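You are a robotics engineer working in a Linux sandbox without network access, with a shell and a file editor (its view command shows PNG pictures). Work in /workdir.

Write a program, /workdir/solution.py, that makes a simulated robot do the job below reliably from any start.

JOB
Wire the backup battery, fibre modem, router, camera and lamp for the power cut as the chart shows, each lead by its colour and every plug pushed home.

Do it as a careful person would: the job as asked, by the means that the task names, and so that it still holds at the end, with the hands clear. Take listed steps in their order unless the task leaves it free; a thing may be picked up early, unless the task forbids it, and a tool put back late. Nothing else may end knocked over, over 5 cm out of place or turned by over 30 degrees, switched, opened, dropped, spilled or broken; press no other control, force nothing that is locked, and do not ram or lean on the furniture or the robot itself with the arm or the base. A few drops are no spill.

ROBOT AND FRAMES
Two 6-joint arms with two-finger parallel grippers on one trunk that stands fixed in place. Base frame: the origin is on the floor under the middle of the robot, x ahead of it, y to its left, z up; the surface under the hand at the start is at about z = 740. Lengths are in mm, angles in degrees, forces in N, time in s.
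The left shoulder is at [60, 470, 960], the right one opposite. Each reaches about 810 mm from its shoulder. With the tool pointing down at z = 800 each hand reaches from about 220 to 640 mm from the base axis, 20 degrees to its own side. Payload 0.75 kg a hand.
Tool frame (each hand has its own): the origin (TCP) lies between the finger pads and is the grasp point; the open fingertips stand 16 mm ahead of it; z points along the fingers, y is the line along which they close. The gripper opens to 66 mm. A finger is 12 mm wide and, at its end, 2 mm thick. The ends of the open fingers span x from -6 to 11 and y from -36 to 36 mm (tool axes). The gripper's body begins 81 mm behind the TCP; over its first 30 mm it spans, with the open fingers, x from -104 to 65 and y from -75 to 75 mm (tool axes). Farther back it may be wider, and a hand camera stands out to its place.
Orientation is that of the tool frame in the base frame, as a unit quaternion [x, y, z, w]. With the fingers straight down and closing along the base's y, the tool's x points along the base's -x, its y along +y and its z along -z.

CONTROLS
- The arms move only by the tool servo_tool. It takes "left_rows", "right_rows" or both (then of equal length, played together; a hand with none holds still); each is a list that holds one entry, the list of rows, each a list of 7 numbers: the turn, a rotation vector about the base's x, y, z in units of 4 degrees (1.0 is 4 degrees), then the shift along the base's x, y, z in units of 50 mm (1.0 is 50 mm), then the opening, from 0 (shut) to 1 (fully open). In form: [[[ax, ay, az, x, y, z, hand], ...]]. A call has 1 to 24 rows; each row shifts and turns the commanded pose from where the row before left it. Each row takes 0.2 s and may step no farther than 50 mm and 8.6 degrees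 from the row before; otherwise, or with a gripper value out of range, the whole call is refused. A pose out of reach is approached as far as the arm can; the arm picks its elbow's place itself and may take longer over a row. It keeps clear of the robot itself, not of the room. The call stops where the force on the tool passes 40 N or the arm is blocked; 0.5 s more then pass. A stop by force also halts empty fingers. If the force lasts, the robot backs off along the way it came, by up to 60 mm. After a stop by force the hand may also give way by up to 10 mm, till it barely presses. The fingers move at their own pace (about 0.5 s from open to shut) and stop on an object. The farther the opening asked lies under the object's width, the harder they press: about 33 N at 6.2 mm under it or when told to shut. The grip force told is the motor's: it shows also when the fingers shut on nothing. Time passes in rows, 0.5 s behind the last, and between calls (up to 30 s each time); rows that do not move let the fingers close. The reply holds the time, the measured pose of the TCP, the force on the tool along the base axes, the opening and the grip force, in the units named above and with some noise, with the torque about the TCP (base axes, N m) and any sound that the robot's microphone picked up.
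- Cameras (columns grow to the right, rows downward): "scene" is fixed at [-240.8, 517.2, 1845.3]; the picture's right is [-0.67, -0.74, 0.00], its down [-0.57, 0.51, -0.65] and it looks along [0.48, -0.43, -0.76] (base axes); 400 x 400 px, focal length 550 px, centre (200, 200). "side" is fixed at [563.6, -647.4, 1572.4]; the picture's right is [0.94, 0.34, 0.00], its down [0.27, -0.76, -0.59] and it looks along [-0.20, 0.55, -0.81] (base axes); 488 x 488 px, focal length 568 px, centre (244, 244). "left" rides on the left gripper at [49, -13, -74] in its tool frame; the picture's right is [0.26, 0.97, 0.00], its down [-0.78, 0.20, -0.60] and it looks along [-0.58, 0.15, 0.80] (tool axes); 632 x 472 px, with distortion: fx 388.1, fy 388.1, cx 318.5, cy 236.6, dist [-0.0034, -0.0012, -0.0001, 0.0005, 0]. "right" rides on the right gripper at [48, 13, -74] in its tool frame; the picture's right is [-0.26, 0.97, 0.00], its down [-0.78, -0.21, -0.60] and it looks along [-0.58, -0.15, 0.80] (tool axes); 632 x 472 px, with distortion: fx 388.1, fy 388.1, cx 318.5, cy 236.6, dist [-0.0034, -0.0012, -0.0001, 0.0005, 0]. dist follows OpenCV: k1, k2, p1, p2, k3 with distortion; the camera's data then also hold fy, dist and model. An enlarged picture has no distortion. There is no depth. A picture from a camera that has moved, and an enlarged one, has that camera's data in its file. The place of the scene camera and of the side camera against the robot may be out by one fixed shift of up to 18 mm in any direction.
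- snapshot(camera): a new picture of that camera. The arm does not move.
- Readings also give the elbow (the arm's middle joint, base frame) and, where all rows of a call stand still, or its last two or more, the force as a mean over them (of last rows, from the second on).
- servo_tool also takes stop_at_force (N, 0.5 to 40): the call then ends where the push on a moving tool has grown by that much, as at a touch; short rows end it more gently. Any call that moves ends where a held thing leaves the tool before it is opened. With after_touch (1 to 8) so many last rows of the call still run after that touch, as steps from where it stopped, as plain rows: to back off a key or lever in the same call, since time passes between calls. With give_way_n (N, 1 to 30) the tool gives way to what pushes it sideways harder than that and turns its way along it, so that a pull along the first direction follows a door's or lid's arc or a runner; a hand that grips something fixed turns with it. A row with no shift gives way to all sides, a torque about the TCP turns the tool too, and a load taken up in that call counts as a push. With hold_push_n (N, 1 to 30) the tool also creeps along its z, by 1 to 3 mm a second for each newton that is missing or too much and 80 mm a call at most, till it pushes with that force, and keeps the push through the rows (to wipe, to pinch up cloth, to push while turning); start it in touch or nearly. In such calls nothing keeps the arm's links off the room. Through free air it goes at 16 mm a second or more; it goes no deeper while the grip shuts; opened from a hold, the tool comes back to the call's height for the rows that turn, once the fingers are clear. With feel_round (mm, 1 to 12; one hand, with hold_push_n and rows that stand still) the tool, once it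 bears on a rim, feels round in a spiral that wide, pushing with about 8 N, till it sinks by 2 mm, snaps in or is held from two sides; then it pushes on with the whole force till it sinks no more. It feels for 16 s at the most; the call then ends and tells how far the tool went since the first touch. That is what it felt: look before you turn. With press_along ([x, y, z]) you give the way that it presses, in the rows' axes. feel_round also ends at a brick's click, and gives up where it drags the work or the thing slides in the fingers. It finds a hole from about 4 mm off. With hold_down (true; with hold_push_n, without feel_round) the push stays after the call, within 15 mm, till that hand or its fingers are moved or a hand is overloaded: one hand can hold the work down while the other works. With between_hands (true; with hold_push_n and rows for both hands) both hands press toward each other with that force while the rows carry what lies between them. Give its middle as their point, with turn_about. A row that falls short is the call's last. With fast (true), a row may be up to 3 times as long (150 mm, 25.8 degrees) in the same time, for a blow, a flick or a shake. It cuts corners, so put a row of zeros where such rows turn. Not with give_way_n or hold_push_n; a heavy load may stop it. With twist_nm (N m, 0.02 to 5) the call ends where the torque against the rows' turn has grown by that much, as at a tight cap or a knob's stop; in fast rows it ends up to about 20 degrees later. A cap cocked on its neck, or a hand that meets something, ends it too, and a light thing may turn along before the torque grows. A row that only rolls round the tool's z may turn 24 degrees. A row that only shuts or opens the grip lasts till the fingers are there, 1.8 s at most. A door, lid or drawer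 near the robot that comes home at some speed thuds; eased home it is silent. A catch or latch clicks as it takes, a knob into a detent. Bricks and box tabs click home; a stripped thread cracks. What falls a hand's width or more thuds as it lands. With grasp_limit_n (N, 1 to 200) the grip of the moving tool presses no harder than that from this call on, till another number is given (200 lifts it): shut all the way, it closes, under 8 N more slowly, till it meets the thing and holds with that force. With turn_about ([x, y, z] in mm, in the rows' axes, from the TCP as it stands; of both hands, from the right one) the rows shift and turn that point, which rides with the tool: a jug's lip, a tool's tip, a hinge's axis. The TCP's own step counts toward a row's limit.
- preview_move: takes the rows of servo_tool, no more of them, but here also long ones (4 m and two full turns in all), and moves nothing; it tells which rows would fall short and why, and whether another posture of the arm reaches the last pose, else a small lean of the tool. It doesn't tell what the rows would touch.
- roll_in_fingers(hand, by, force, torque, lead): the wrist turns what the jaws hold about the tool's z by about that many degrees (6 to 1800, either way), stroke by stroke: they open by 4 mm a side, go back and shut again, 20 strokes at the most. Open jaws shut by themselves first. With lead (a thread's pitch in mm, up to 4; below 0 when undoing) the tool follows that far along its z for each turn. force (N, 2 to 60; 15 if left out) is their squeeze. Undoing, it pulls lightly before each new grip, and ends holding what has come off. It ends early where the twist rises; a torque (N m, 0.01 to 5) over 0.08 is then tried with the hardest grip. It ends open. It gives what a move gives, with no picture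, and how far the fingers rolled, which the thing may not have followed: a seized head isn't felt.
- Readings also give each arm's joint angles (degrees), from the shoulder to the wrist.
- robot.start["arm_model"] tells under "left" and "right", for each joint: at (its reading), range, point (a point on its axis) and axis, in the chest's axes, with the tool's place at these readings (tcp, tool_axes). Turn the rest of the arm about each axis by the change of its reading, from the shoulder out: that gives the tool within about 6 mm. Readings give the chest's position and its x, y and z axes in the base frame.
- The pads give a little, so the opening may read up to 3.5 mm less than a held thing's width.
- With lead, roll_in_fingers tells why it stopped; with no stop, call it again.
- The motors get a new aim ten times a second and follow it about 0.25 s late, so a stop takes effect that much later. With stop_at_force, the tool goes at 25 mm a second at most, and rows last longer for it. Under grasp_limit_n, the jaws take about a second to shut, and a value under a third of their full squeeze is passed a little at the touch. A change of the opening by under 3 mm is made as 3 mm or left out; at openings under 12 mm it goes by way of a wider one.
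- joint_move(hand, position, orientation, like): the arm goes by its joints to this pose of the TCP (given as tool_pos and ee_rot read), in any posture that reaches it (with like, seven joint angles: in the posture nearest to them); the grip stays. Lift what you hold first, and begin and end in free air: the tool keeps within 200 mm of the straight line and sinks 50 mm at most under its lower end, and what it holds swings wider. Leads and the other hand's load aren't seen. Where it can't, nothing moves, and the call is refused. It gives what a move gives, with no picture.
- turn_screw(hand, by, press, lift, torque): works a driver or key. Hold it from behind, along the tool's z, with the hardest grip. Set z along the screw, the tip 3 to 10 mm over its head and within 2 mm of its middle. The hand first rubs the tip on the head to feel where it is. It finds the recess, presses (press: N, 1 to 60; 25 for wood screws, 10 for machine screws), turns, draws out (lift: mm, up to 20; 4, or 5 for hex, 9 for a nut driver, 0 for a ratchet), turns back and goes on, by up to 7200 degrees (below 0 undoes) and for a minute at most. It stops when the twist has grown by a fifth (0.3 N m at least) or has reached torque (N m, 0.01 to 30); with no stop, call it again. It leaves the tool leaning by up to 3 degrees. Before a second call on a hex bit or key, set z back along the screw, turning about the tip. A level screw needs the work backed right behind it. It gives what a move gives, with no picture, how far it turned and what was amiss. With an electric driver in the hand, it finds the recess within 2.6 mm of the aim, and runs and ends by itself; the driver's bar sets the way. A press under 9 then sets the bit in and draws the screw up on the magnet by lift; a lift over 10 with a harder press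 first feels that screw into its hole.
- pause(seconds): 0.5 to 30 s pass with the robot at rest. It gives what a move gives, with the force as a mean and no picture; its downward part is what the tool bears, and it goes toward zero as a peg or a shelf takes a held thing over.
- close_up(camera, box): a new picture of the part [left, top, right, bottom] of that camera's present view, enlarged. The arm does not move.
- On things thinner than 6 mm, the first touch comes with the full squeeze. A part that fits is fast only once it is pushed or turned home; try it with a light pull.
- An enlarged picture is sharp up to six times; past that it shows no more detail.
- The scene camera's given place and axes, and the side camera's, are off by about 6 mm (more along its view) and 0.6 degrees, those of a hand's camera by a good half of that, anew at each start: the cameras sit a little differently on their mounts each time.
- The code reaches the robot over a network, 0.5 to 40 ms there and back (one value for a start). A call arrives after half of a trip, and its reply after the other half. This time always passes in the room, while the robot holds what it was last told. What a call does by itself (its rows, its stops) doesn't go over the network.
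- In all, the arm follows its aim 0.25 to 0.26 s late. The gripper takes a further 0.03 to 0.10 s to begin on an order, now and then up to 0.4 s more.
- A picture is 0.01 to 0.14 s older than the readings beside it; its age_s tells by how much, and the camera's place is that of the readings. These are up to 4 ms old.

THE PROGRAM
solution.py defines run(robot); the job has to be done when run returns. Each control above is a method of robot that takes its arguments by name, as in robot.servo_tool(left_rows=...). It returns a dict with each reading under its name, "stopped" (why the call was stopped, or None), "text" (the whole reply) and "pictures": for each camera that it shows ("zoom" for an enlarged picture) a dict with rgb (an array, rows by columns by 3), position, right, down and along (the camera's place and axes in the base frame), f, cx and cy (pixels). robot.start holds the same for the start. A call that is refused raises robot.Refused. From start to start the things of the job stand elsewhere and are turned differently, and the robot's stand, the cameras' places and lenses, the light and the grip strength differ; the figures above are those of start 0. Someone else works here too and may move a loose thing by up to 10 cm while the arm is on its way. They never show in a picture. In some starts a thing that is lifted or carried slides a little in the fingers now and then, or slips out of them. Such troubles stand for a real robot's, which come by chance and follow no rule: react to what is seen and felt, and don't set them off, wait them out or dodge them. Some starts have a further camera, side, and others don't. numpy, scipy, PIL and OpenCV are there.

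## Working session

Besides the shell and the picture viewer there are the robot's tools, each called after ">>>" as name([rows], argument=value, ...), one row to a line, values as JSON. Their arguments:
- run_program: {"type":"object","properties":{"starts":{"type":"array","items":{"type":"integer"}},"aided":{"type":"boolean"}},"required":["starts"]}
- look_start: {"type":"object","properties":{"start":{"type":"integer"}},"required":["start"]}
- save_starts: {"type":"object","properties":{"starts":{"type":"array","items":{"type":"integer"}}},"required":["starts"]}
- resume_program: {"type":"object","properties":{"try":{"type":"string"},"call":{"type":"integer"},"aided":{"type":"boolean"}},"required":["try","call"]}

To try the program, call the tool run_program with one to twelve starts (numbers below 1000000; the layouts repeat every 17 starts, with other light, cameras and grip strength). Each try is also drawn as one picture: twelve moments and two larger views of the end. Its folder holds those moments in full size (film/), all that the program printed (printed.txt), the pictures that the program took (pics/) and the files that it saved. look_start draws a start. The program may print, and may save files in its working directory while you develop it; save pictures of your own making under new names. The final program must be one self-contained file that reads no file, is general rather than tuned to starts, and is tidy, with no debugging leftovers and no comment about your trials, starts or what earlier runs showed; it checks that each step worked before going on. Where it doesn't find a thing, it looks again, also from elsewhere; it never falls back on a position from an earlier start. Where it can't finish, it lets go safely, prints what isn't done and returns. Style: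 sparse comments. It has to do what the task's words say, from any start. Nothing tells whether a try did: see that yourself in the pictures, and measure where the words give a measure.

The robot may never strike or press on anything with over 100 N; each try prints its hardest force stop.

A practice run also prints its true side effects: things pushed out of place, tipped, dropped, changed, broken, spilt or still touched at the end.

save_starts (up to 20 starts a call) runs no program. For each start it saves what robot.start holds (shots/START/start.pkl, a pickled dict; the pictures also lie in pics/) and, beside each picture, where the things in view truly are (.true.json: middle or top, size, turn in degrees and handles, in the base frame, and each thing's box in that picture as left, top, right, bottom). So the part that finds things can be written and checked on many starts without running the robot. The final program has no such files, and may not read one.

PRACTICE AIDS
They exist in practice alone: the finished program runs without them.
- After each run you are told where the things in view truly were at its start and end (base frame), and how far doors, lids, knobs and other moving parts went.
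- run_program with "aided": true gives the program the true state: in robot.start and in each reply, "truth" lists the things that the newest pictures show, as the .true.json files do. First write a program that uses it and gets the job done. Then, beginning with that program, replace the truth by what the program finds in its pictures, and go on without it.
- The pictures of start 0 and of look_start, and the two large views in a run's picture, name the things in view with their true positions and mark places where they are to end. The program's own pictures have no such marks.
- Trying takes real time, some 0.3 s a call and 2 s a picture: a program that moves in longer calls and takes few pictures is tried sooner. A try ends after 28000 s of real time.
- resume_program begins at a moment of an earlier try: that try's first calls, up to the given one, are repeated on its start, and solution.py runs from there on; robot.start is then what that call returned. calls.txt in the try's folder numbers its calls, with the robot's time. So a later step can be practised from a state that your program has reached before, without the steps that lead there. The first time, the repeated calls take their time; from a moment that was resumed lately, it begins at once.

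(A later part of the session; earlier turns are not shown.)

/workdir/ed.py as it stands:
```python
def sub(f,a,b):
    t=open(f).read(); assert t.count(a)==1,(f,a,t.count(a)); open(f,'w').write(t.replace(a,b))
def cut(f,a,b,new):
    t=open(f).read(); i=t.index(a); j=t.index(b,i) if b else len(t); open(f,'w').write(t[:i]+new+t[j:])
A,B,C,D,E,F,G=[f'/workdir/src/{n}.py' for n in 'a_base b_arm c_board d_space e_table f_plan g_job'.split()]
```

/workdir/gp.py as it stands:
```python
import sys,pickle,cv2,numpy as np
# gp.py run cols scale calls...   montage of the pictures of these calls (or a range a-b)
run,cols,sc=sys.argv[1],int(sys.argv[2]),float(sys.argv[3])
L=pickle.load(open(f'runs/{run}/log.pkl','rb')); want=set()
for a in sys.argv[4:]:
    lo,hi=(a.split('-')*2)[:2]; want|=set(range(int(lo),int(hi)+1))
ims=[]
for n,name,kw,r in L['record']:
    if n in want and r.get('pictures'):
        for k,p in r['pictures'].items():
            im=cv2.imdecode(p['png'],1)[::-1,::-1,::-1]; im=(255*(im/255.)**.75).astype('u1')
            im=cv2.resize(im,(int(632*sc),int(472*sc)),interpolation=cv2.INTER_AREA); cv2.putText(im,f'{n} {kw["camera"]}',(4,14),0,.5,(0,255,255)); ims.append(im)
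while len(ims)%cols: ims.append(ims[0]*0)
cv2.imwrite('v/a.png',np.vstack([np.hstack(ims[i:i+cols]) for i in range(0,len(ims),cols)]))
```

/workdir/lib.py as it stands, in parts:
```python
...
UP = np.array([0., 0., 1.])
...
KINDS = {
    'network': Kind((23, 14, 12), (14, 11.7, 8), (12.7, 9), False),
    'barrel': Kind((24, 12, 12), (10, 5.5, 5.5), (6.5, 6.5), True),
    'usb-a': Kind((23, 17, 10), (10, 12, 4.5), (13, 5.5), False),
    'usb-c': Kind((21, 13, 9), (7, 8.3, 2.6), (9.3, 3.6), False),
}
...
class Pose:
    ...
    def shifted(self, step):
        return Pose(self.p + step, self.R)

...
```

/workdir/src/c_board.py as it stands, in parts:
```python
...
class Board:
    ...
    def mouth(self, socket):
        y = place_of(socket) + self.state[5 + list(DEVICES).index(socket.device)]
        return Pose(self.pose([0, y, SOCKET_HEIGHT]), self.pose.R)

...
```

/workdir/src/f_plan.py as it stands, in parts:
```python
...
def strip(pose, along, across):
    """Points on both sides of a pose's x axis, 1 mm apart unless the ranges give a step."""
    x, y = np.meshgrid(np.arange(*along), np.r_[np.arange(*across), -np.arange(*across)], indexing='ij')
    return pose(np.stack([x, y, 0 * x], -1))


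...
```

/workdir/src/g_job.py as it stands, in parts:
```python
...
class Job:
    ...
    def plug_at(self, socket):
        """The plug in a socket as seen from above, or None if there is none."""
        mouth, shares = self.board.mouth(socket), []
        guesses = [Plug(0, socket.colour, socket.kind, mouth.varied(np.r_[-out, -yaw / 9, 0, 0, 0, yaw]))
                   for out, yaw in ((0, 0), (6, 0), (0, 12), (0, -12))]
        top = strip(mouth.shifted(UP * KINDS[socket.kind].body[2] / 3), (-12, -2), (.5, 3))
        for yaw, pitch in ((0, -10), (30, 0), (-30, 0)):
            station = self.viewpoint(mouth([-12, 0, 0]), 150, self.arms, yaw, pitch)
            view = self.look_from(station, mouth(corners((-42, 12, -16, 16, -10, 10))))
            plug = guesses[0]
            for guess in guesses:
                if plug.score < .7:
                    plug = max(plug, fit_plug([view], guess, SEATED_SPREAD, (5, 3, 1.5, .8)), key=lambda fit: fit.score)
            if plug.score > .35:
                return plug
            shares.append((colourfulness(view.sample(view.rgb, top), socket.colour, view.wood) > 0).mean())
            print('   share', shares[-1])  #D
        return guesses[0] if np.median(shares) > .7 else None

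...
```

```bash
cd /workdir && python3 sm.py 031 | cut -c1-170
```

```text
== 031_start48 w~wwy~yyg~g~ggr~rrbbBB'BB t2106 calls 1151 gaps -0.9..1.0
   646 BAC red c36 r 42,10,0,0,0,6 LAY i86 p80 g1.8 DRAWN
   694 BAC red c2 r 12,25,0;6 i99 p100 g10.5 h100 s0.6* F22 x6.6 held-up RESYNC
   1004 ROU blu c13 l 12,-10,0;6 RELAY i85 p86 g12.8
   1041 ROU blu c2 l 12,25,0;6 i84 p100 g13.0 h70 !! 1057 the blue plug has slipped
== 031_start49 w~wwyyr~rrb~bbg~g~ggB~BBB t2192 calls 1172 gaps -1.2..0.8
   243 FIB yel c25 l 12,25,0;6 i86 p92 g12.9 h97 s1.1 s0.2* F18 x13.7 !! 307 no loose plug can be taken
    !! 322 no loose plug can be taken
   1086 ROU blu c2 l 12,25,0;6 i88 !! 1089 the left arm was held up: out of reach
    RESYNC
== 031_start50 bb'by~yy^yy^yy^r~rrw~wwwg~g'ggBByy^yyw^ww t3793 calls 2051 gaps -1.0..1.4
   143 ROU bla c33 l 42,10,-30,0,0,6 RELAY i75 p79 g2.7
   360 FIB yel c25 l 12,25,0;6 UNPLUG i87 p87 g12.9 heard: pop pull-22 sh0.0 sh0.0 sh0.0 None:FIBRELANNone
   419 FIB yel c2 l 12,25,0;6 i89 p99 g12.9 h99 s0.5* F14 x11.7 !! 479 there is no room to take the yellow plug
    !! 494 no loose plug can be taken
    !! 511 there is no room to take the yellow plug
   526 FIB yel c25 l 12,25,0;6 UNPLUG i55 p55 g12.9 heard: pop pull-22 sh0.0 sh0.0 sh0.0 None:FIBRELANNone
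   585 FIB yel c11 l 12,25,0;6 i85 p93 g12.9 h96 s0.1* F18 x11.8 !! 645 there is no room to take the yellow plug
    !! 660 no loose plug can be taken
   675 FIB yel c25 l 12,25,0;6 UNPLUG i56 p56 g12.9 heard: pop pull-22 sh0.0 sh0.0 sh0.0 None:FIBRELANNone
   898 BAC whi c50 r 42,30,-15,0,0,6 LAY i71 p81 g2.0 DRAWN
   948 BAC whi c2 r 12,25,0;6 i86 p99 g16.0 h89 s0.2 F26 x10.3 held-up pull-22 h85 s0.9 F28 x9.2 held-up pull-28 h82 s0.7 F22 x6.8 held-up pull-22 h90 !! 1073 the white p
    RESYNC sh0.0 sh0.1 sh0.0 None:BACKUPUSBANone
   1163 CAM whi c3 r 12,25,0;6 i81 p100 g12.1 h93 s0.5 F12 x-1.4 pull-4 h91 !! 1201 the white plug has slipped
    sh0.6 sh0.8 sh0.8
   1233 BAC gre c37 r 42,10,0,0,0,6 LAY i82 p100 g2.3 DRAWN
   1281 BAC gre c36 r 31,30,-40,0.3,0,3 RELAY i97 ROLL -88 45 p93 g5.1
   1557 FIB yel c2 l 12,25,0;6 i87 p100 g12.9 h97 s0.7 F12 x2.2 pull-7 h100 s1.0 s0.4* F18 x12.6
   1644 FIB yel c31 l 12,25,0;6 UNPLUG i80 p80 g12.9 heard: pop pull-22 sh0.0 sh0.0 sh0.0 None:FIBRELANNone
   1762 ROU yel c34 l 9,35,0;6 i92 p61 g12.9 h89 s0.3* F14 x13.2 sh0.6 sh0.8 sh0.7 None:CAMERA5VNone
   1843 BAC whi c24 r 12,30,0;6 UNPLUG i69 p69 g16.0 heard: pop pull-22 sh0.1 sh0.1 sh0.1 None:BACKUPUSBANone
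   1967 CAM whi c6 r 16,20,0;6 i81 p95 g12.1 h97 s0.7 F12 x0.8 pull-4 h100 s0.5* F12 x6.3
== 031_start51 yy'yww'wb~bbg~g~gg^g~ggBBrrr t2414 calls 1304 gaps -1.2..1.0
   146 ROU yel c26 l 12,10,0,4.3,0,6 RELAY i81 p100 g12.9
   301 CAM whi c18 r 30,10,15,0.3,0,6 RELAY i86 p100 g4.6
   339 CAM whi c2 r 12,25,0;6 i84 p99 g11.9 h92 s0.5 F12 x-0.2 pull-4 h92 s0.1* F14 x5.8
   737 LAM gre c59 r 12,35,0;6 UNPLUG i70 p70 g11.9 heard: pop pull-22 sh0.0 sh0.0 sh0.0 None:LAMP5VNone
   1089 BAC red c2 r 12,25,0;6 i93 p99 g10.6 h98 s0.2 F20 x5.5 held-up pull-22 h100 !! 1138 the red plug has slipped
    RESYNC sh0.0 sh0.0 sh0.0 None:BACKUP9VNone
== 031_start52 yy'y'yr~rr'rw~w~wwb~bbg~g~g~gg^g~gg'g'g'g^gB~BBg~gg t3775 calls 1948 gaps -1.4..1.2
   161 ROU yel c60 l 31,20,30,0.3,0,3 RELAY i79 ROLL 81 -45
   164 ROU yel c29 l 12,10,0,4.3,0,6 RELAY i59 p93 g12.9
   201 ROU yel c2 l 12,25,0;6 i83 p100 g12.9 h97 s0.4 F12 x1.4 pull-4 h97 s0.9* F18 x11.5
   398 FIB red c25 l 12,-10,0;6 RELAY i92 p97 g10.7
   923 BAC gre c19 r 12,10,0;6 LAY i90 !! 925 the green plug is not where it was
   1050 LAM gre c68 r 12,35,0;6 UNPLUG i67 p67 g11.8 heard: pop pull-25 !! 1088 the right arm was held up: stopped in row 14 (right hand)
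    RESYNC
   1156 BAC gre c4 r 16,25,0;6 i80 p100 g15.9 h98 s1.0 s0.3* F28 x5.5 held-up RESYNC
   1230 LAM gre c10 r 12,-10,0;6 RELAY i91 ROLL 32 0 p91 g11.8
   1267 LAM gre c7 r 12,10,0;6 RELAY i93 ROLL 24 0 p100 g11.8
   1304 LAM gre c7 r 12,10,0;6 RELAY i92 ROLL 25 0 p100 g13.7
   1338 BAC gre c21 r 12,25,0;6 UNPLUG i100 p100 g15.9 heard: pop pull-22 sh0.0 sh0.0 sh0.0 None:BACKUPUSBBNone
   1403 BAC gre c4 r 16,25,0;6 i80 p100 g15.9 h96 s1.5 s1.7 s0.7 F26 x5.7 held-up pull-16 h94 s1.1 s0.6 F24 x5.1 held-up pull-16 h92 s0.7 F24 x4.9 held-up pull-19 h91 s0.
    RESYNC sh0.0 sh0.0 sh0.0 None:BACKUPUSBBNone
   1612 CAM blu c22 r 12,10,0,4.3,0,6 LAY i86 p100 g13.3 heard: thud
== 031_start53 w~wwy~yyg~ggB~BBb~bbr~rr t2070 calls 1092 gaps -1.1..1.0
   921 BAC red c28 r 12,10,0;6 LAY i92 p100 g10.4 DRAWN
   969 BAC red c2 r 12,25,0;6 i90 p100 g10.4 h100 s0.4* F20 x6.0 held-up RESYNC
   1030 FIB red c2 l 12,25,0;6 i96 p100 g10.4 h100 s0.3* F12 x10.1 YAWLAMP5V:-9
```

```bash
cd /workdir && awk '/^PLAN 948/,/^PLAN 1233/' runs/031_start50/dbg.txt | grep -v "fit \|lead " | cut -c1-190 | head -150
```

```text
PLAN 948 Socket(device='BACKUP', label='USB A', y=-23, kind='usb-a', colour='white') 2 right (12, 25, 0, 0.7, 0, 6) None
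   at grasp [ 0.04  0.1  -0.17] [ 0.24 -0.3  -0.03]
   grip 16.0 17
   plug at [-100.14  104.12    5.91] in hand [-7.5  -0.   18.72]
   held 0.89 [ 1.81 -0.29 -1.16] [-2.35  5.89  1.98]
   socket [-0.    0.06 -0.1 ] 16.0
CHECKPOINT 964
   settled 0.20245811417060092 [-1.22 -0.08 -0.19] [ 0.02 -0.01 -0.06]
   push 1.5 [ 4.15 -0.58 -0.27] [-0.13  0.11  0.21] [-6.  -3.4  2.7] 16.0
   push 3 [ 5.24 -0.94 -0.25] [-0.07  0.37  0.24] [-11.2  -6.1   3.3] 16.0
   push 5 [ 5.95 -0.54 -0.3 ] [-0.32  0.2   0.33] [-13.5  -5.2   3.6] 16.0
   push 7 [ 6.17 -0.62 -0.46] [-0.46  0.33  0.27] [-14.5  -4.4   4.9] 16.0
   push 9 [ 6.2  -0.6  -0.61] [-0.48  0.39  0.35] [-17.7  -6.4   4.3] 16.0
   push 12 [ 6.38 -0.76 -0.65] [-0.55  0.32  0.22] [-21.8  -5.7   4.7] 16.0
   push 14 [ 6.48 -0.81 -0.73] [-0.71  0.29  0.42] [-20.   -1.7   4.7] 16.0
   push 16 [ 6.49 -0.87 -0.72] [-0.79  0.3   0.5 ] [-25.3  -5.4   3.6] 16.0
   push 18 [ 7.04 -1.07 -0.89] [-0.76  0.24  0.49] [-22.2   0.3   5.1] 16.0
   push 20 [ 8.02 -1.07 -0.83] [-1.02  0.22  1.04] [-28.2  -3.5   2.1] 16.0
   push 22 [ 8.21 -1.27 -0.91] [-0.83  0.18  0.71] [-29.4  -2.1   3.8] 16.0
   push 24 [ 9.03 -1.19 -0.9 ] [-1.04  0.14  1.14] [-33.7  -5.1   2. ] 16.0
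   push 26 [10.33 -1.35 -1.3 ] [-1.04  0.12  1.03] [-36.3  -7.8   2.8] 16.0
  NOTE 989 1534.6 stopped in row 2 (right hand): the arm was blocked; the commanded pose is now the measured one ['stopped in row 2 (right hand): the arm was blocked; the commanded pose is n
the right arm was held up: stopped in row 2 (right hand): the arm was blocked; the commanded pose is now the measured one
   push 0 [10.37 -0.31 -1.03] [-0.91  0.18  0.9 ] [-5.8 -2.9  2.7] 16.0
   push -4 [10.32 -0.2  -0.84] [-0.71 -0.26  0.41] [7.9 3.6 1.4] 16.0
   push -7 [10.14 -0.07 -0.88] [-0.37 -0.07  0.39] [8.4 0.8 0.2] 16.0
   push -10 [ 9.95 -0.04 -0.68] [-0.39 -0.07  0.29] [10.1 -1.8 -3. ] 16.0
   push -13 [ 9.74 -0.02 -0.44] [-0.32 -0.03  0.27] [13.9 -3.1 -2.4] 16.0
   push -16 [ 9.69  0.2  -0.29] [-0.22 -0.11  0.17] [21.1  1.  -0.7] 16.0
   push -19 [ 9.61  0.24 -0.2 ] [-0.25 -0.22  0.07] [24.2  0.8 -0.5] 16.0
   push -22 [-36.21  41.35 -10.28] [-0.18  2.28  4.16] [0.2 0.4 2.6] 16.0
   held 0.85 [-0.24 -0.08  0.48] [-1.24 -1.89 -0.61]
   socket [ 0.   -0.08 -0.13] 16.0
CHECKPOINT 1000
   settled 0.8625296145431116 [-1.71 -0.74 -0.44] [-0.2   0.25  0.08]
   push 1.5 [ 4.47 -0.24 -0.74] [ 0.02  0.05 -0.23] [-2.8 -1.8  1.2] 16.0
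   push 3 [ 5.21 -0.45 -0.89] [ 0.08  0.09 -0.1 ] [-8.2 -3.4  3.1] 16.0
   push 5 [ 5.7  -0.54 -0.98] [-0.16  0.16 -0.14] [-14.1  -5.8   2.3] 16.0
   push 7 [ 5.85 -0.57 -1.04] [-0.17  0.24 -0.15] [-16.8  -5.8   3.9] 16.0
   push 9 [ 6.01 -0.68 -1.13] [-0.3   0.11 -0.2 ] [-17.3  -4.7   4.2] 16.0
   push 12 [ 6.25 -0.75 -1.29] [-0.42  0.05 -0.11] [-20.7  -3.4   4.8] 16.0
   push 14 [ 6.65 -0.67 -1.19] [-0.68  0.03  0.38] [-23.7  -5.6   5.1] 16.0
   push 16 [ 6.7  -0.8  -1.35] [-0.57  0.13  0.31] [-21.8  -1.6   5.1] 16.0
   push 18 [ 7.24 -1.09 -1.47] [-0.71  0.16  0.39] [-28.8  -4.8   1.9] 16.0
   push 20 [ 7.39 -1.21 -1.56] [-0.78  0.19  0.24] [-29.6  -5.    4.9] 16.0
   push 22 [ 7.61 -1.31 -1.58] [-0.78  0.19  0.24] [-29.1  -1.2   5.5] 16.0
   push 24 [ 8.68 -0.86 -1.62] [-1.03  0.04  0.89] [-33.7  -4.9   1.1] 16.0
   push 26 [ 8.96 -0.77 -1.67] [-1.    0.08  1.03] [-34.4  -5.1   2.3] 16.0
   push 28 [ 9.16 -0.81 -1.67] [-1.05  0.1   1.03] [-37.5  -7.9   3. ] 16.0
  NOTE 1026 1574.1 stopped in row 3 (right hand): the arm was blocked; the commanded pose is now the measured one ['stopped in row 3 (right hand): the arm was blocked; the commanded pose is 
the right arm was held up: stopped in row 3 (right hand): the arm was blocked; the commanded pose is now the measured one
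   push 0 [10.24 -0.53 -1.23] [-0.96  0.04  0.81] [-8.7 -5.5  3.5] 16.0
   push -4 [10.12 -0.38 -1.29] [-0.51  0.05  0.44] [7.2 2.2 0.3] 16.0
   push -7 [ 9.99 -0.33 -1.17] [-0.45 -0.    0.3 ] [ 8.2  0.5 -0.6] 16.0
   push -10 [ 9.83  0.23 -0.98] [-0.3  -0.08  0.12] [12.8  2.7 -1.3] 16.0
   push -13 [ 9.73  0.39 -1.01] [-0.05  0.02  0.22] [15.4  1.1 -0.2] 16.0
   push -16 [ 9.5   0.51 -0.89] [ 0.01 -0.18  0.11] [18.9 -0.1 -1.7] 16.0
   push -19 [ 9.36  0.58 -0.82] [ 0.   -0.12  0.1 ] [21.8  0.1 -3. ] 16.0
   push -22 [ 9.28  0.67 -0.76] [ 0.14 -0.22 -0.18] [29.9  3.2 -0.2] 16.0
   push -25 [ 8.67  0.71 -1.07] [ 0.28 -0.02 -0.25] [29.2  1.2 -3.6] 16.0
   push -28 [-37.87  33.45 -16.  ] [-0.63  3.19  3.28] [-0.5  3.   1.2] 16.0
   held 0.82 [-0.54  0.05  1.71] [-0.84 -6.39 -0.34]
   socket [ 0.   -0.32 -0.39] 16.0
CHECKPOINT 1039
   settled 0.6629157666865723 [-1.79  0.58 -0.32] [ 0.12  0.18 -0.3 ]
   push 1.5 [4.03 1.19 0.94] [-0.04  0.07  0.2 ] [-9.9 -4.7  3.3] 16.0
   push 3 [5.23 0.39 0.6 ] [-0.24  0.04  0.16] [-8.2 -2.8  2.4] 16.0
   push 5 [5.41 0.4  0.42] [-0.37  0.18  0.46] [-10.2  -1.8   4.6] 16.0
   push 7 [5.63 0.29 0.22] [-0.38  0.17  0.24] [-14.8  -3.4   4.5] 16.0
   push 9 [5.77 0.29 0.28] [-0.58  0.11  0.56] [-20.4  -6.7   5. ] 16.0
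   push 12 [5.73 0.22 0.42] [-0.6   0.17  0.68] [-24.4  -5.6   4.3] 16.0
   push 14 [5.86 0.04 0.33] [-0.56  0.16  0.45] [-23.2  -4.1   4.6] 16.0
   push 16 [5.99 0.03 0.36] [-0.79  0.15  1.  ] [-26.4  -4.8   3.9] 16.0
   push 18 [ 6.67 -0.02  0.09] [-0.77  0.09  0.85] [-29.4  -5.1   4.5] 16.0
   push 20 [ 6.75 -0.12 -0.02] [-0.76  0.12  0.86] [-27.8  -0.6   5.7] 16.0
   push 22 [ 6.83 -0.12 -0.07] [-0.8   0.2   0.97] [-34.6  -4.7   3.9] 16.0
  NOTE 1062 1612.9 stopped in row 2 (right hand): the arm was blocked; the commanded pose is now the measured one ['stopped in row 2 (right hand): the arm was blocked; the commanded pose is 
the right arm was held up: stopped in row 2 (right hand): the arm was blocked; the commanded pose is now the measured one
   push 0 [6.95 0.45 0.38] [-0.83  0.09  1.09] [-5.8 -0.9  4.8] 16.0
   push -4 [6.81 0.41 0.48] [-0.45 -0.17  0.58] [5.  0.7 2.6] 16.0
   push -7 [6.73 0.43 0.62] [-0.38 -0.22  0.39] [8.7 1.4 0.6] 16.0
   push -10 [6.62 0.62 0.61] [-0.22 -0.28  0.36] [13.   2.3  1.6] 16.0
   push -13 [6.44 0.69 0.77] [-0.17 -0.35  0.28] [12.7 -2.  -0.1] 16.0
   push -16 [6.3  0.9  0.82] [-0.09 -0.29  0.28] [17.1 -0.1 -0.6] 16.0
   push -19 [6.2  0.93 0.99] [-0.09 -0.25  0.21] [21.7 -0.4 -1.2] 16.0
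   push -22 [-4.87  6.82 -2.94] [-0.11  1.    0.34] [ 5.2 -2.3 -0.3] 16.0
   held 0.9 [-1.63  0.22  2.15] [ 1.06 -5.42 -0.68]
TROUBLE 1073 the white plug has slipped
   resync [ 0.52  0.86 -2.74  0.48  1.21  0.42] [ 0.02 -0.55 -0.54  0.03 -0.14  0.03] [-0.02  1.15 -0.36 -0.03  0.14 -0.03]
   share 0.0
   share 0.1
   share 0.0
   gap None BACKUP USB A None
CHECKPOINT 1103
PLAN 1106 Socket(device='BACKUP', label='USB A', y=-23, kind='usb-a', colour='white') 6 right (16, 30, 0, 0.7, 0, 6) None
   at grasp [-1.17 -0.34 -0.55] [ 0.23 -0.26 -0.35]
   grip 16.0 17
   plug at [-73.48  97.31   5.82] in hand [-10.07  -0.    22.02]
   held 0.97 [ 0.31 -0.12 -0.46] [-1.65  3.77  0.42]
   socket [ 0.    0.05 -0.3 ] 16.0
CHECKPOINT 1122
   settled 0.5256732135452865 [-1.54  0.19  0.49] [-0.12 -0.03  0.06]
   push 1.5 [ 2.22  0.59 -0.29] [-0.31  0.08  0.26] [-8.  -4.   2.3] 16.0
   push 3 [ 2.66  0.45 -0.32] [-0.05  0.24  0.1 ] [-8.7 -4.2  1.7] 16.0
   push 5 [ 4.38 -0.32 -0.29] [-0.23  0.06  0.05] [-9.  -1.9  3.2] 16.0
   push 7 [ 5.22 -0.35 -0.3 ] [-0.46  0.07  0.09] [-15.6  -5.1   2.7] 16.0
   push 9 [ 6.22 -0.5  -0.6 ] [-0.52  0.04  0.18] [-15.8  -4.2   4.2] 16.0
   push 12 [ 7.28 -0.48 -0.67] [-0.68  0.12  0.45] [-19.   -3.9   2.1] 16.0
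  NOTE 1140 1716.7 None ['heard: snap']
   push 14 [ 9.66 -0.39 -0.66] [-0.66 -0.11  0.59] [-17.8  -2.7   1.4] 16.0
   push 0 [ 9.47  0.01 -0.45] [-0.43  0.21  0.06] [-6.9 -5.3  1.7] 16.0
   gap 0.6393874922745381 BACKUP USB A -1
CHECKPOINT 1160
PLAN 1163 Socket(device='CAMERA', label='5V', y=-23, kind='usb-c', colour='white') 3 right (12, 25, 0, 0.7, 0, 6) None
   at grasp [ 0.97 -0.53 -1.43] [-0.04  0.45  0.8 ]
   grip 12.1 13
   plug at [-134.82 -323.16    5.86] in hand [-8.5  -0.   20.61]
   held 0.93 [-1.44  0.52  2.05] [-1.57 -5.83  0.94]
   socket [ 0.   -0.05 -0.08] 11.7
CHECKPOINT 1179
   settled 0.4736255490297981 [-1.42 -0.26 -0.39] [-0.22  0.21  0.  ]
   push 1.5 [-1.5   0.66 -2.91] [-0.25  0.74  0.08] [-1.2  0.6  2.8] 11.7
   push 3 [-1.54  0.63 -2.84] [-0.4   0.63  0.05] [-4.9  0.2  1.3] 11.7
   push 5 [-1.53  0.62 -2.92] [-0.5   0.62  0.16] [-5.8  1.4  2. ] 11.7
   push 7 [-1.52  0.56 -2.91] [-0.56  0.6   0.05] [-6.1  1.1  0.5] 11.7
   push 9 [-1.52  0.53 -2.91] [-0.62  0.6   0.27] [-15.4  -0.4  -0.5] 11.7
   push 12 [-1.44  0.46 -2.92] [-0.53  0.62  0.28] [-10.6   1.4   1.3] 11.7
   push 0 [-1.56  0.65 -3.14] [-0.37  0.63  0.07] [ 2.5  2.3 -0.4] 11.7
   push -4 [-6.81 -0.18 -6.93] [-0.49  1.06 -0.06] [ 8.1  1.6 -4.3] 11.7
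   held 0.91 [0.18 0.29 2.1 ] [ -0.9  -10.81   0.95]
TROUBLE 1201 the white plug has slipped
   share 0.6
   share 0.8
   share 0.8
   gap -0.0 CAMERA 5V 0
CHECKPOINT 1230
PLAN 1233 Socket(device='BACKUP', label='USB B', y=-69, kind='usb-a', colour='green') 37 right (42, 10, 0, 0, 0, 6) [-100.  115.    5.] [-160. -360.    5.] LAY
```

```bash
cd /workdir && awk '/^TROUBLE 1201/,/^PLAN 1233/' runs/031_start50/dbg.txt | grep "fit " | cut -c1-100 | head -20; awk '/^PLAN 1762/,/^PLAN 1843/' runs/031_start50/dbg.txt | grep "fit.*white\|share" | cut -c1-100; cat mp.py | head -30
```

```text
   fit 1211 v1 white usb-c 0.13 [-3.03 -0.02 -0.01 -0.    0.01  0.02] 0
   fit 1211 v1 white usb-c 0.13 [ 2.95 -0.02  0.01  0.   -0.02 -0.06] 0
   fit 1211 v1 white usb-c 0.06 [-2.3   0.02 -0.01  0.01  0.01 -0.14] 0
   fit 1211 v1 white usb-c 0.07 [-2.68  0.01 -0.01 -0.02  0.01  0.26] 0
   fit 1213 v1 white usb-c 0.14 [-4.26 -0.26 -0.04 -0.04  0.07 -0.18] 0
   fit 1213 v1 white usb-c 0.14 [ 1.7  -0.24 -0.   -0.04  0.01 -0.13] 0
   fit 1213 v1 white usb-c 0.08 [-4.01 -0.03 -0.02  0.03  0.04 -0.29] 0
   fit 1213 v1 white usb-c 0.08 [-3.61 -0.02 -0.02  0.01  0.04 -0.1 ] 0
   fit 1215 v1 white usb-c 0.12 [-4.04  0.21 -0.05 -0.01  0.1   0.23] 0
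   fit 1215 v1 white usb-c 0.12 [ 1.92  0.2  -0.02 -0.01  0.06  0.24] 0
   fit 1215 v1 white usb-c 0.07 [-3.84 -0.   -0.02  0.02  0.02 -0.29] 0
   fit 1215 v1 white usb-c 0.08 [-3.95 -0.   -0.02 -0.02  0.03  0.25] 0
   fit 1233 v1 green usb-a 0.82 [ 0.62  0.07  1.89  4.   -1.04 -0.5 ] 0
   fit 1816 v1 white usb-a 0.78 [-0.72  0.3   0.44  1.07 -0.25 -1.15] 0
   fit 1822 v1 white usb-c 0.13 [-3.09 -0.03 -0.01  0.02  0.01 -0.28] 0
   fit 1822 v1 white usb-c 0.13 [ 2.89 -0.02  0.01  0.01 -0.01 -0.15] 0
   fit 1822 v1 white usb-c 0.06 [-2.54 -0.01 -0.01  0.01  0.   -0.21] 0
   fit 1822 v1 white usb-c 0.07 [-2.76 -0.   -0.01 -0.02  0.01  0.23] 0
   share 0.5666666666666667
   fit 1824 v1 white usb-c 0.14 [-4.34 -0.02 -0.03 -0.    0.04 -0.03] 0
   fit 1824 v1 white usb-c 0.14 [ 1.62 -0.01  0.01 -0.01 -0.01  0.05] 0
   fit 1824 v1 white usb-c 0.09 [-3.93 -0.   -0.02  0.02  0.04 -0.23] 0
   fit 1824 v1 white usb-c 0.07 [-3.53 -0.02 -0.02  0.02  0.03 -0.25] 0
   share 0.8
   fit 1826 v1 white usb-c 0.13 [-3.76  0.36 -0.06  0.04  0.13  0.19] 0
   fit 1826 v1 white usb-c 0.13 [ 2.22  0.22 -0.02  0.02  0.06  0.13] 0
   fit 1826 v1 white usb-c 0.08 [-3.25 -0.04 -0.01  0.01  0.   -0.22] 0
   fit 1826 v1 white usb-c 0.08 [-3.56 -0.   -0.02 -0.02  0.03  0.27] 0
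   share 0.7
import sys,glob,cv2,numpy as np
# mp.py cols scale run:i,j,k ... maps by index (negative allowed) or by call (c123)
cols,sc=int(sys.argv[1]),float(sys.argv[2]); ims=[]
for a in sys.argv[3:]:
    run,idx=a.split(':'); fs=sorted(glob.glob(f'runs/{run}/map*.png'))
    for i in idx.split(','):
        f=[f for f in fs if int(f[-8:-4])<=int(i[1:])][-1] if i[0]=='c' else fs[int(i)]
        im=cv2.resize(cv2.imread(f)[:250,40:-40],None,fx=sc,fy=sc,interpolation=cv2.INTER_AREA); cv2.putText(im,run.split('start')[1]+':'+f[-8:-4],(3,im.shape[0]-5),0,.45,(255,255,255)); ims.append(cv2.copyMakeBorder(im,0,2,0,2,0))
while len(ims)%cols: ims.append(ims[0]*0)
cv2.imwrite('v/a.png',np.vstack([np.hstack(ims[i:i+cols]) for i in range(0,len(ims),cols)]))
```

```bash
cd /workdir && python3 gp.py 031_start50 3 .7 1211 1213 1215 1822 1824 1826 2>&1 | tail -3; grep -c share runs/0*/dbg.txt | grep -v ":0" | wc -l; for f in runs/02[5-9]*/dbg.txt runs/031*/dbg.txt; do awk -v f=$f '/share/{s=s" "substr($2,1,4)} /gap/{if(s!="" && s!~/^( 0\.[01][0-9]?)+$/)print f,s,$0; s=""}' $f; done
```

```text
7
runs/026_start47/dbg.txt  0.6 0.8 0.7    gap None CAMERA 5V None
runs/031_start50/dbg.txt  0.6 0.8 0.8    gap -0.0 CAMERA 5V 0
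runs/031_start50/dbg.txt  0.56 0.8 0.7    gap None CAMERA 5V None
```

View /workdir/v/a.png

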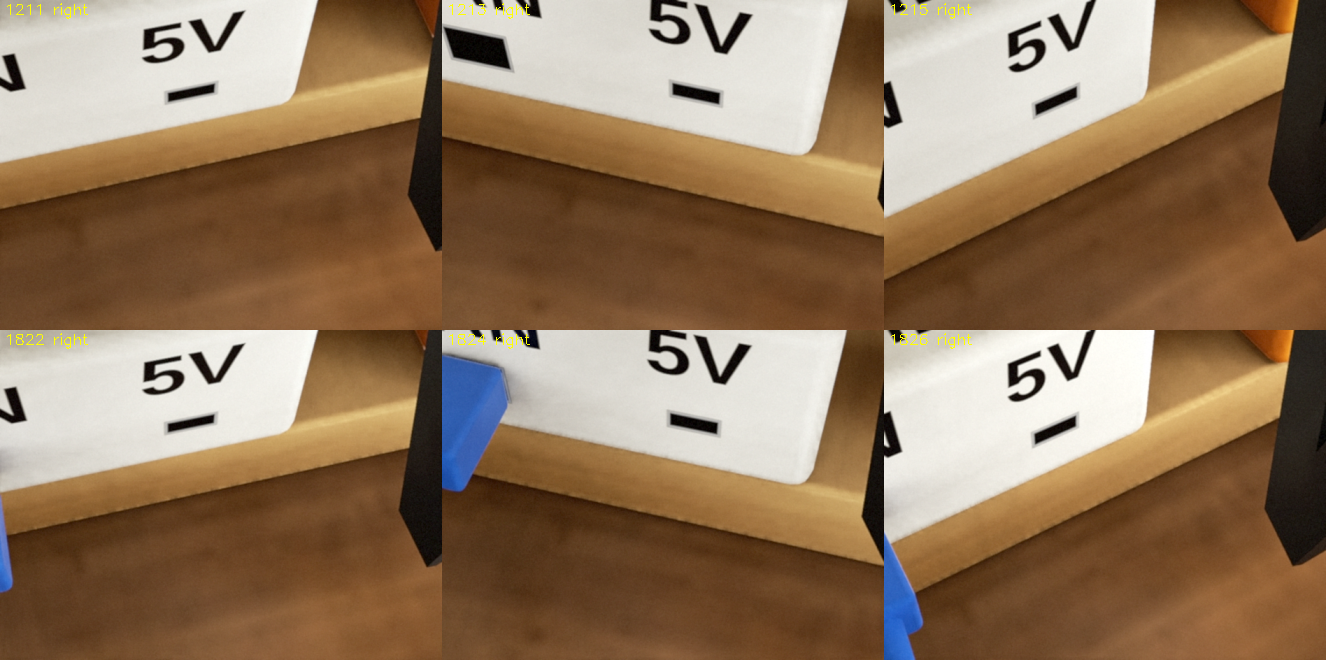

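```bash
cd /workdir && python3 - <<'E'
from ed import *
sub(G,"top = strip(mouth.shifted(UP * KINDS[socket.kind].body[2] / 3), (-12, -2), (.5, 3))","top = strip(mouth.shifted(UP * KINDS[socket.kind].body[2] / 3), (-20, -11), (.5, 3))")
sub(G,"return guesses[0] if np.median(shares) > .7 else None","return guesses[0] if socket in self.board.filled and np.median(shares) > .7 else None")
E
grep "^PLAN\|TROUBLE\|lead " runs/031_start50/dbg.txt | awk '$1=="lead"|| ($2>230 && $2<800) || ($2>1540 && $2<1800)' | sed "s/Socket(device=//; s/label=.*colour=//" | cut -c1-170 | sed -n 4,45p; python3 mp.py 2 .9 031_start50:c245,c290,c360,c419,c479,c511,c585,c645,c1557,c1644,c1700,c1762
```

```text
   lead yellow 0 [(0.79, 'network', -55.0, 307.0, 96), (0.76, 'network', -34.0, -80.0, -84)]
PLAN 258 'FIBRE', 'yellow') 22 left (12, 10, 0, 0.7, 0, 6) [-210.85    8.3     6.  ] [-170.  360.    6.] LAY
   lead yellow 0 [(0.91, 'network', -173.0, 385.0, 72), (0.75, 'network', -210.0, 8.0, -72)]
PLAN 305 'FIBRE', 'yellow') 2 left (12, 25, 0, 0.7, 0, 6) None
   lead yellow 0 [(0.78, 'network', -213.0, 81.0, -96)]
PLAN 360 'FIBRE', 'yellow') 25 left (12, 25, 0, 0.7, 0, 6) UNPLUG [-210.85    8.3     6.  ] [-170.  360.    6.]
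   lead yellow 0 [(0.94, 'network', -154.0, 382.0, 66), (0.75, 'network', -213.0, 7.0, -78)]
PLAN 419 'FIBRE', 'yellow') 2 left (12, 25, 0, 0.7, 0, 6) None
   lead yellow 0 [(0.79, 'network', -217.0, 85.0, -96)]
TROUBLE 479 there is no room to take the yellow plug
   lead yellow 1 []
TROUBLE 494 no loose plug can be taken
   lead yellow 2 [(0.81, 'network', -214.0, 84.0, -90)]
TROUBLE 511 there is no room to take the yellow plug
   lead yellow 3 [(0.84, 'network', -217.0, 85.0, -96)]
PLAN 526 'FIBRE', 'yellow') 25 left (12, 25, 0, 0.7, 0, 6) UNPLUG [-210.85    8.3     6.  ] [-170.  360.    6.]
   lead yellow 0 [(0.94, 'network', -162.0, 383.0, 96), (0.69, 'network', -220.0, -1.0, -108)]
PLAN 585 'FIBRE', 'yellow') 11 left (12, 25, 0, 0.7, 0, 6) None
   lead yellow 0 [(0.81, 'network', -213.0, 81.0, -96)]
TROUBLE 645 there is no room to take the yellow plug
   lead yellow 1 []
TROUBLE 660 no loose plug can be taken
   lead yellow 2 [(0.81, 'network', -212.0, 80.0, -96)]
PLAN 675 'FIBRE', 'yellow') 25 left (12, 25, 0, 0.7, 0, 6) UNPLUG [-210.85    8.3     6.  ] [-170.  360.    6.]
   lead red 0 [(0.86, 'barrel', -82.0, 273.0, 78), (0.87, 'barrel', -76.0, -248.0, -84)]
PLAN 732 'BACKUP', 'red') 28 right (12, 30, 0, 0.7, 0, 6) [-158.15  178.3     6.  ] [-140. -340.    6.] LAY
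   lead red 0 [(0.84, 'barrel', -157.0, 177.0, 90), (0.83, 'barrel', -143.0, -345.0, -90)]
PLAN 779 'BACKUP', 'red') 2 right (12, 25, 0, 0.7, 0, 6) None
   lead red 0 [(0.81, 'barrel', -153.0, 254.0, 96)]
   lead white 0 [(0.83, 'usb-a', -83.0, 196.0, 96), (0.9, 'usb-c', -93.0, -227.0, -96)]
   lead white 0 [(0.89, 'usb-a', -100.0, 104.0, 90), (0.93, 'usb-c', -143.0, -317.0, -96)]
   lead white 1 [(0.9, 'usb-a', -73.0, 99.0, 66), (0.95, 'usb-c', -143.0, -312.0, -90)]
   lead white 0 [(0.89, 'usb-c', -136.0, -323.0, -54)]
   lead green 0 [(0.84, 'usb-a', -179.0, 62.0, 96), (0.91, 'usb-c', -189.0, -410.0, -90)]
   lead green 0 [(0.92, 'usb-a', -95.0, 116.0, 90), (0.66, 'usb-c', -158.0, -352.0, -96)]
   lead green 1 [(0.9, 'usb-a', -74.0, 105.0, 48), (0.9, 'usb-c', -156.0, -341.0, -84)]
   lead green 0 [(0.96, 'usb-c', -148.0, -346.0, -54)]
   lead blue 0 [(0.9, 'network', -173.0, 248.0, 84), (0.89, 'network', -216.0, -307.0, -90)]
   lead blue 0 [(0.91, 'network', -221.0, -272.0, -78)]
   lead yellow 0 [(0.95, 'network', -154.0, 382.0, 66), (0.91, 'network', -213.0, 6.0, -78)]
PLAN 1557 'FIBRE', 'yellow') 2 left (12, 25, 0, 0.7, 0, 6) None
   lead yellow 0 [(0.76, 'network', -215.0, 66.0, -102)]
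```

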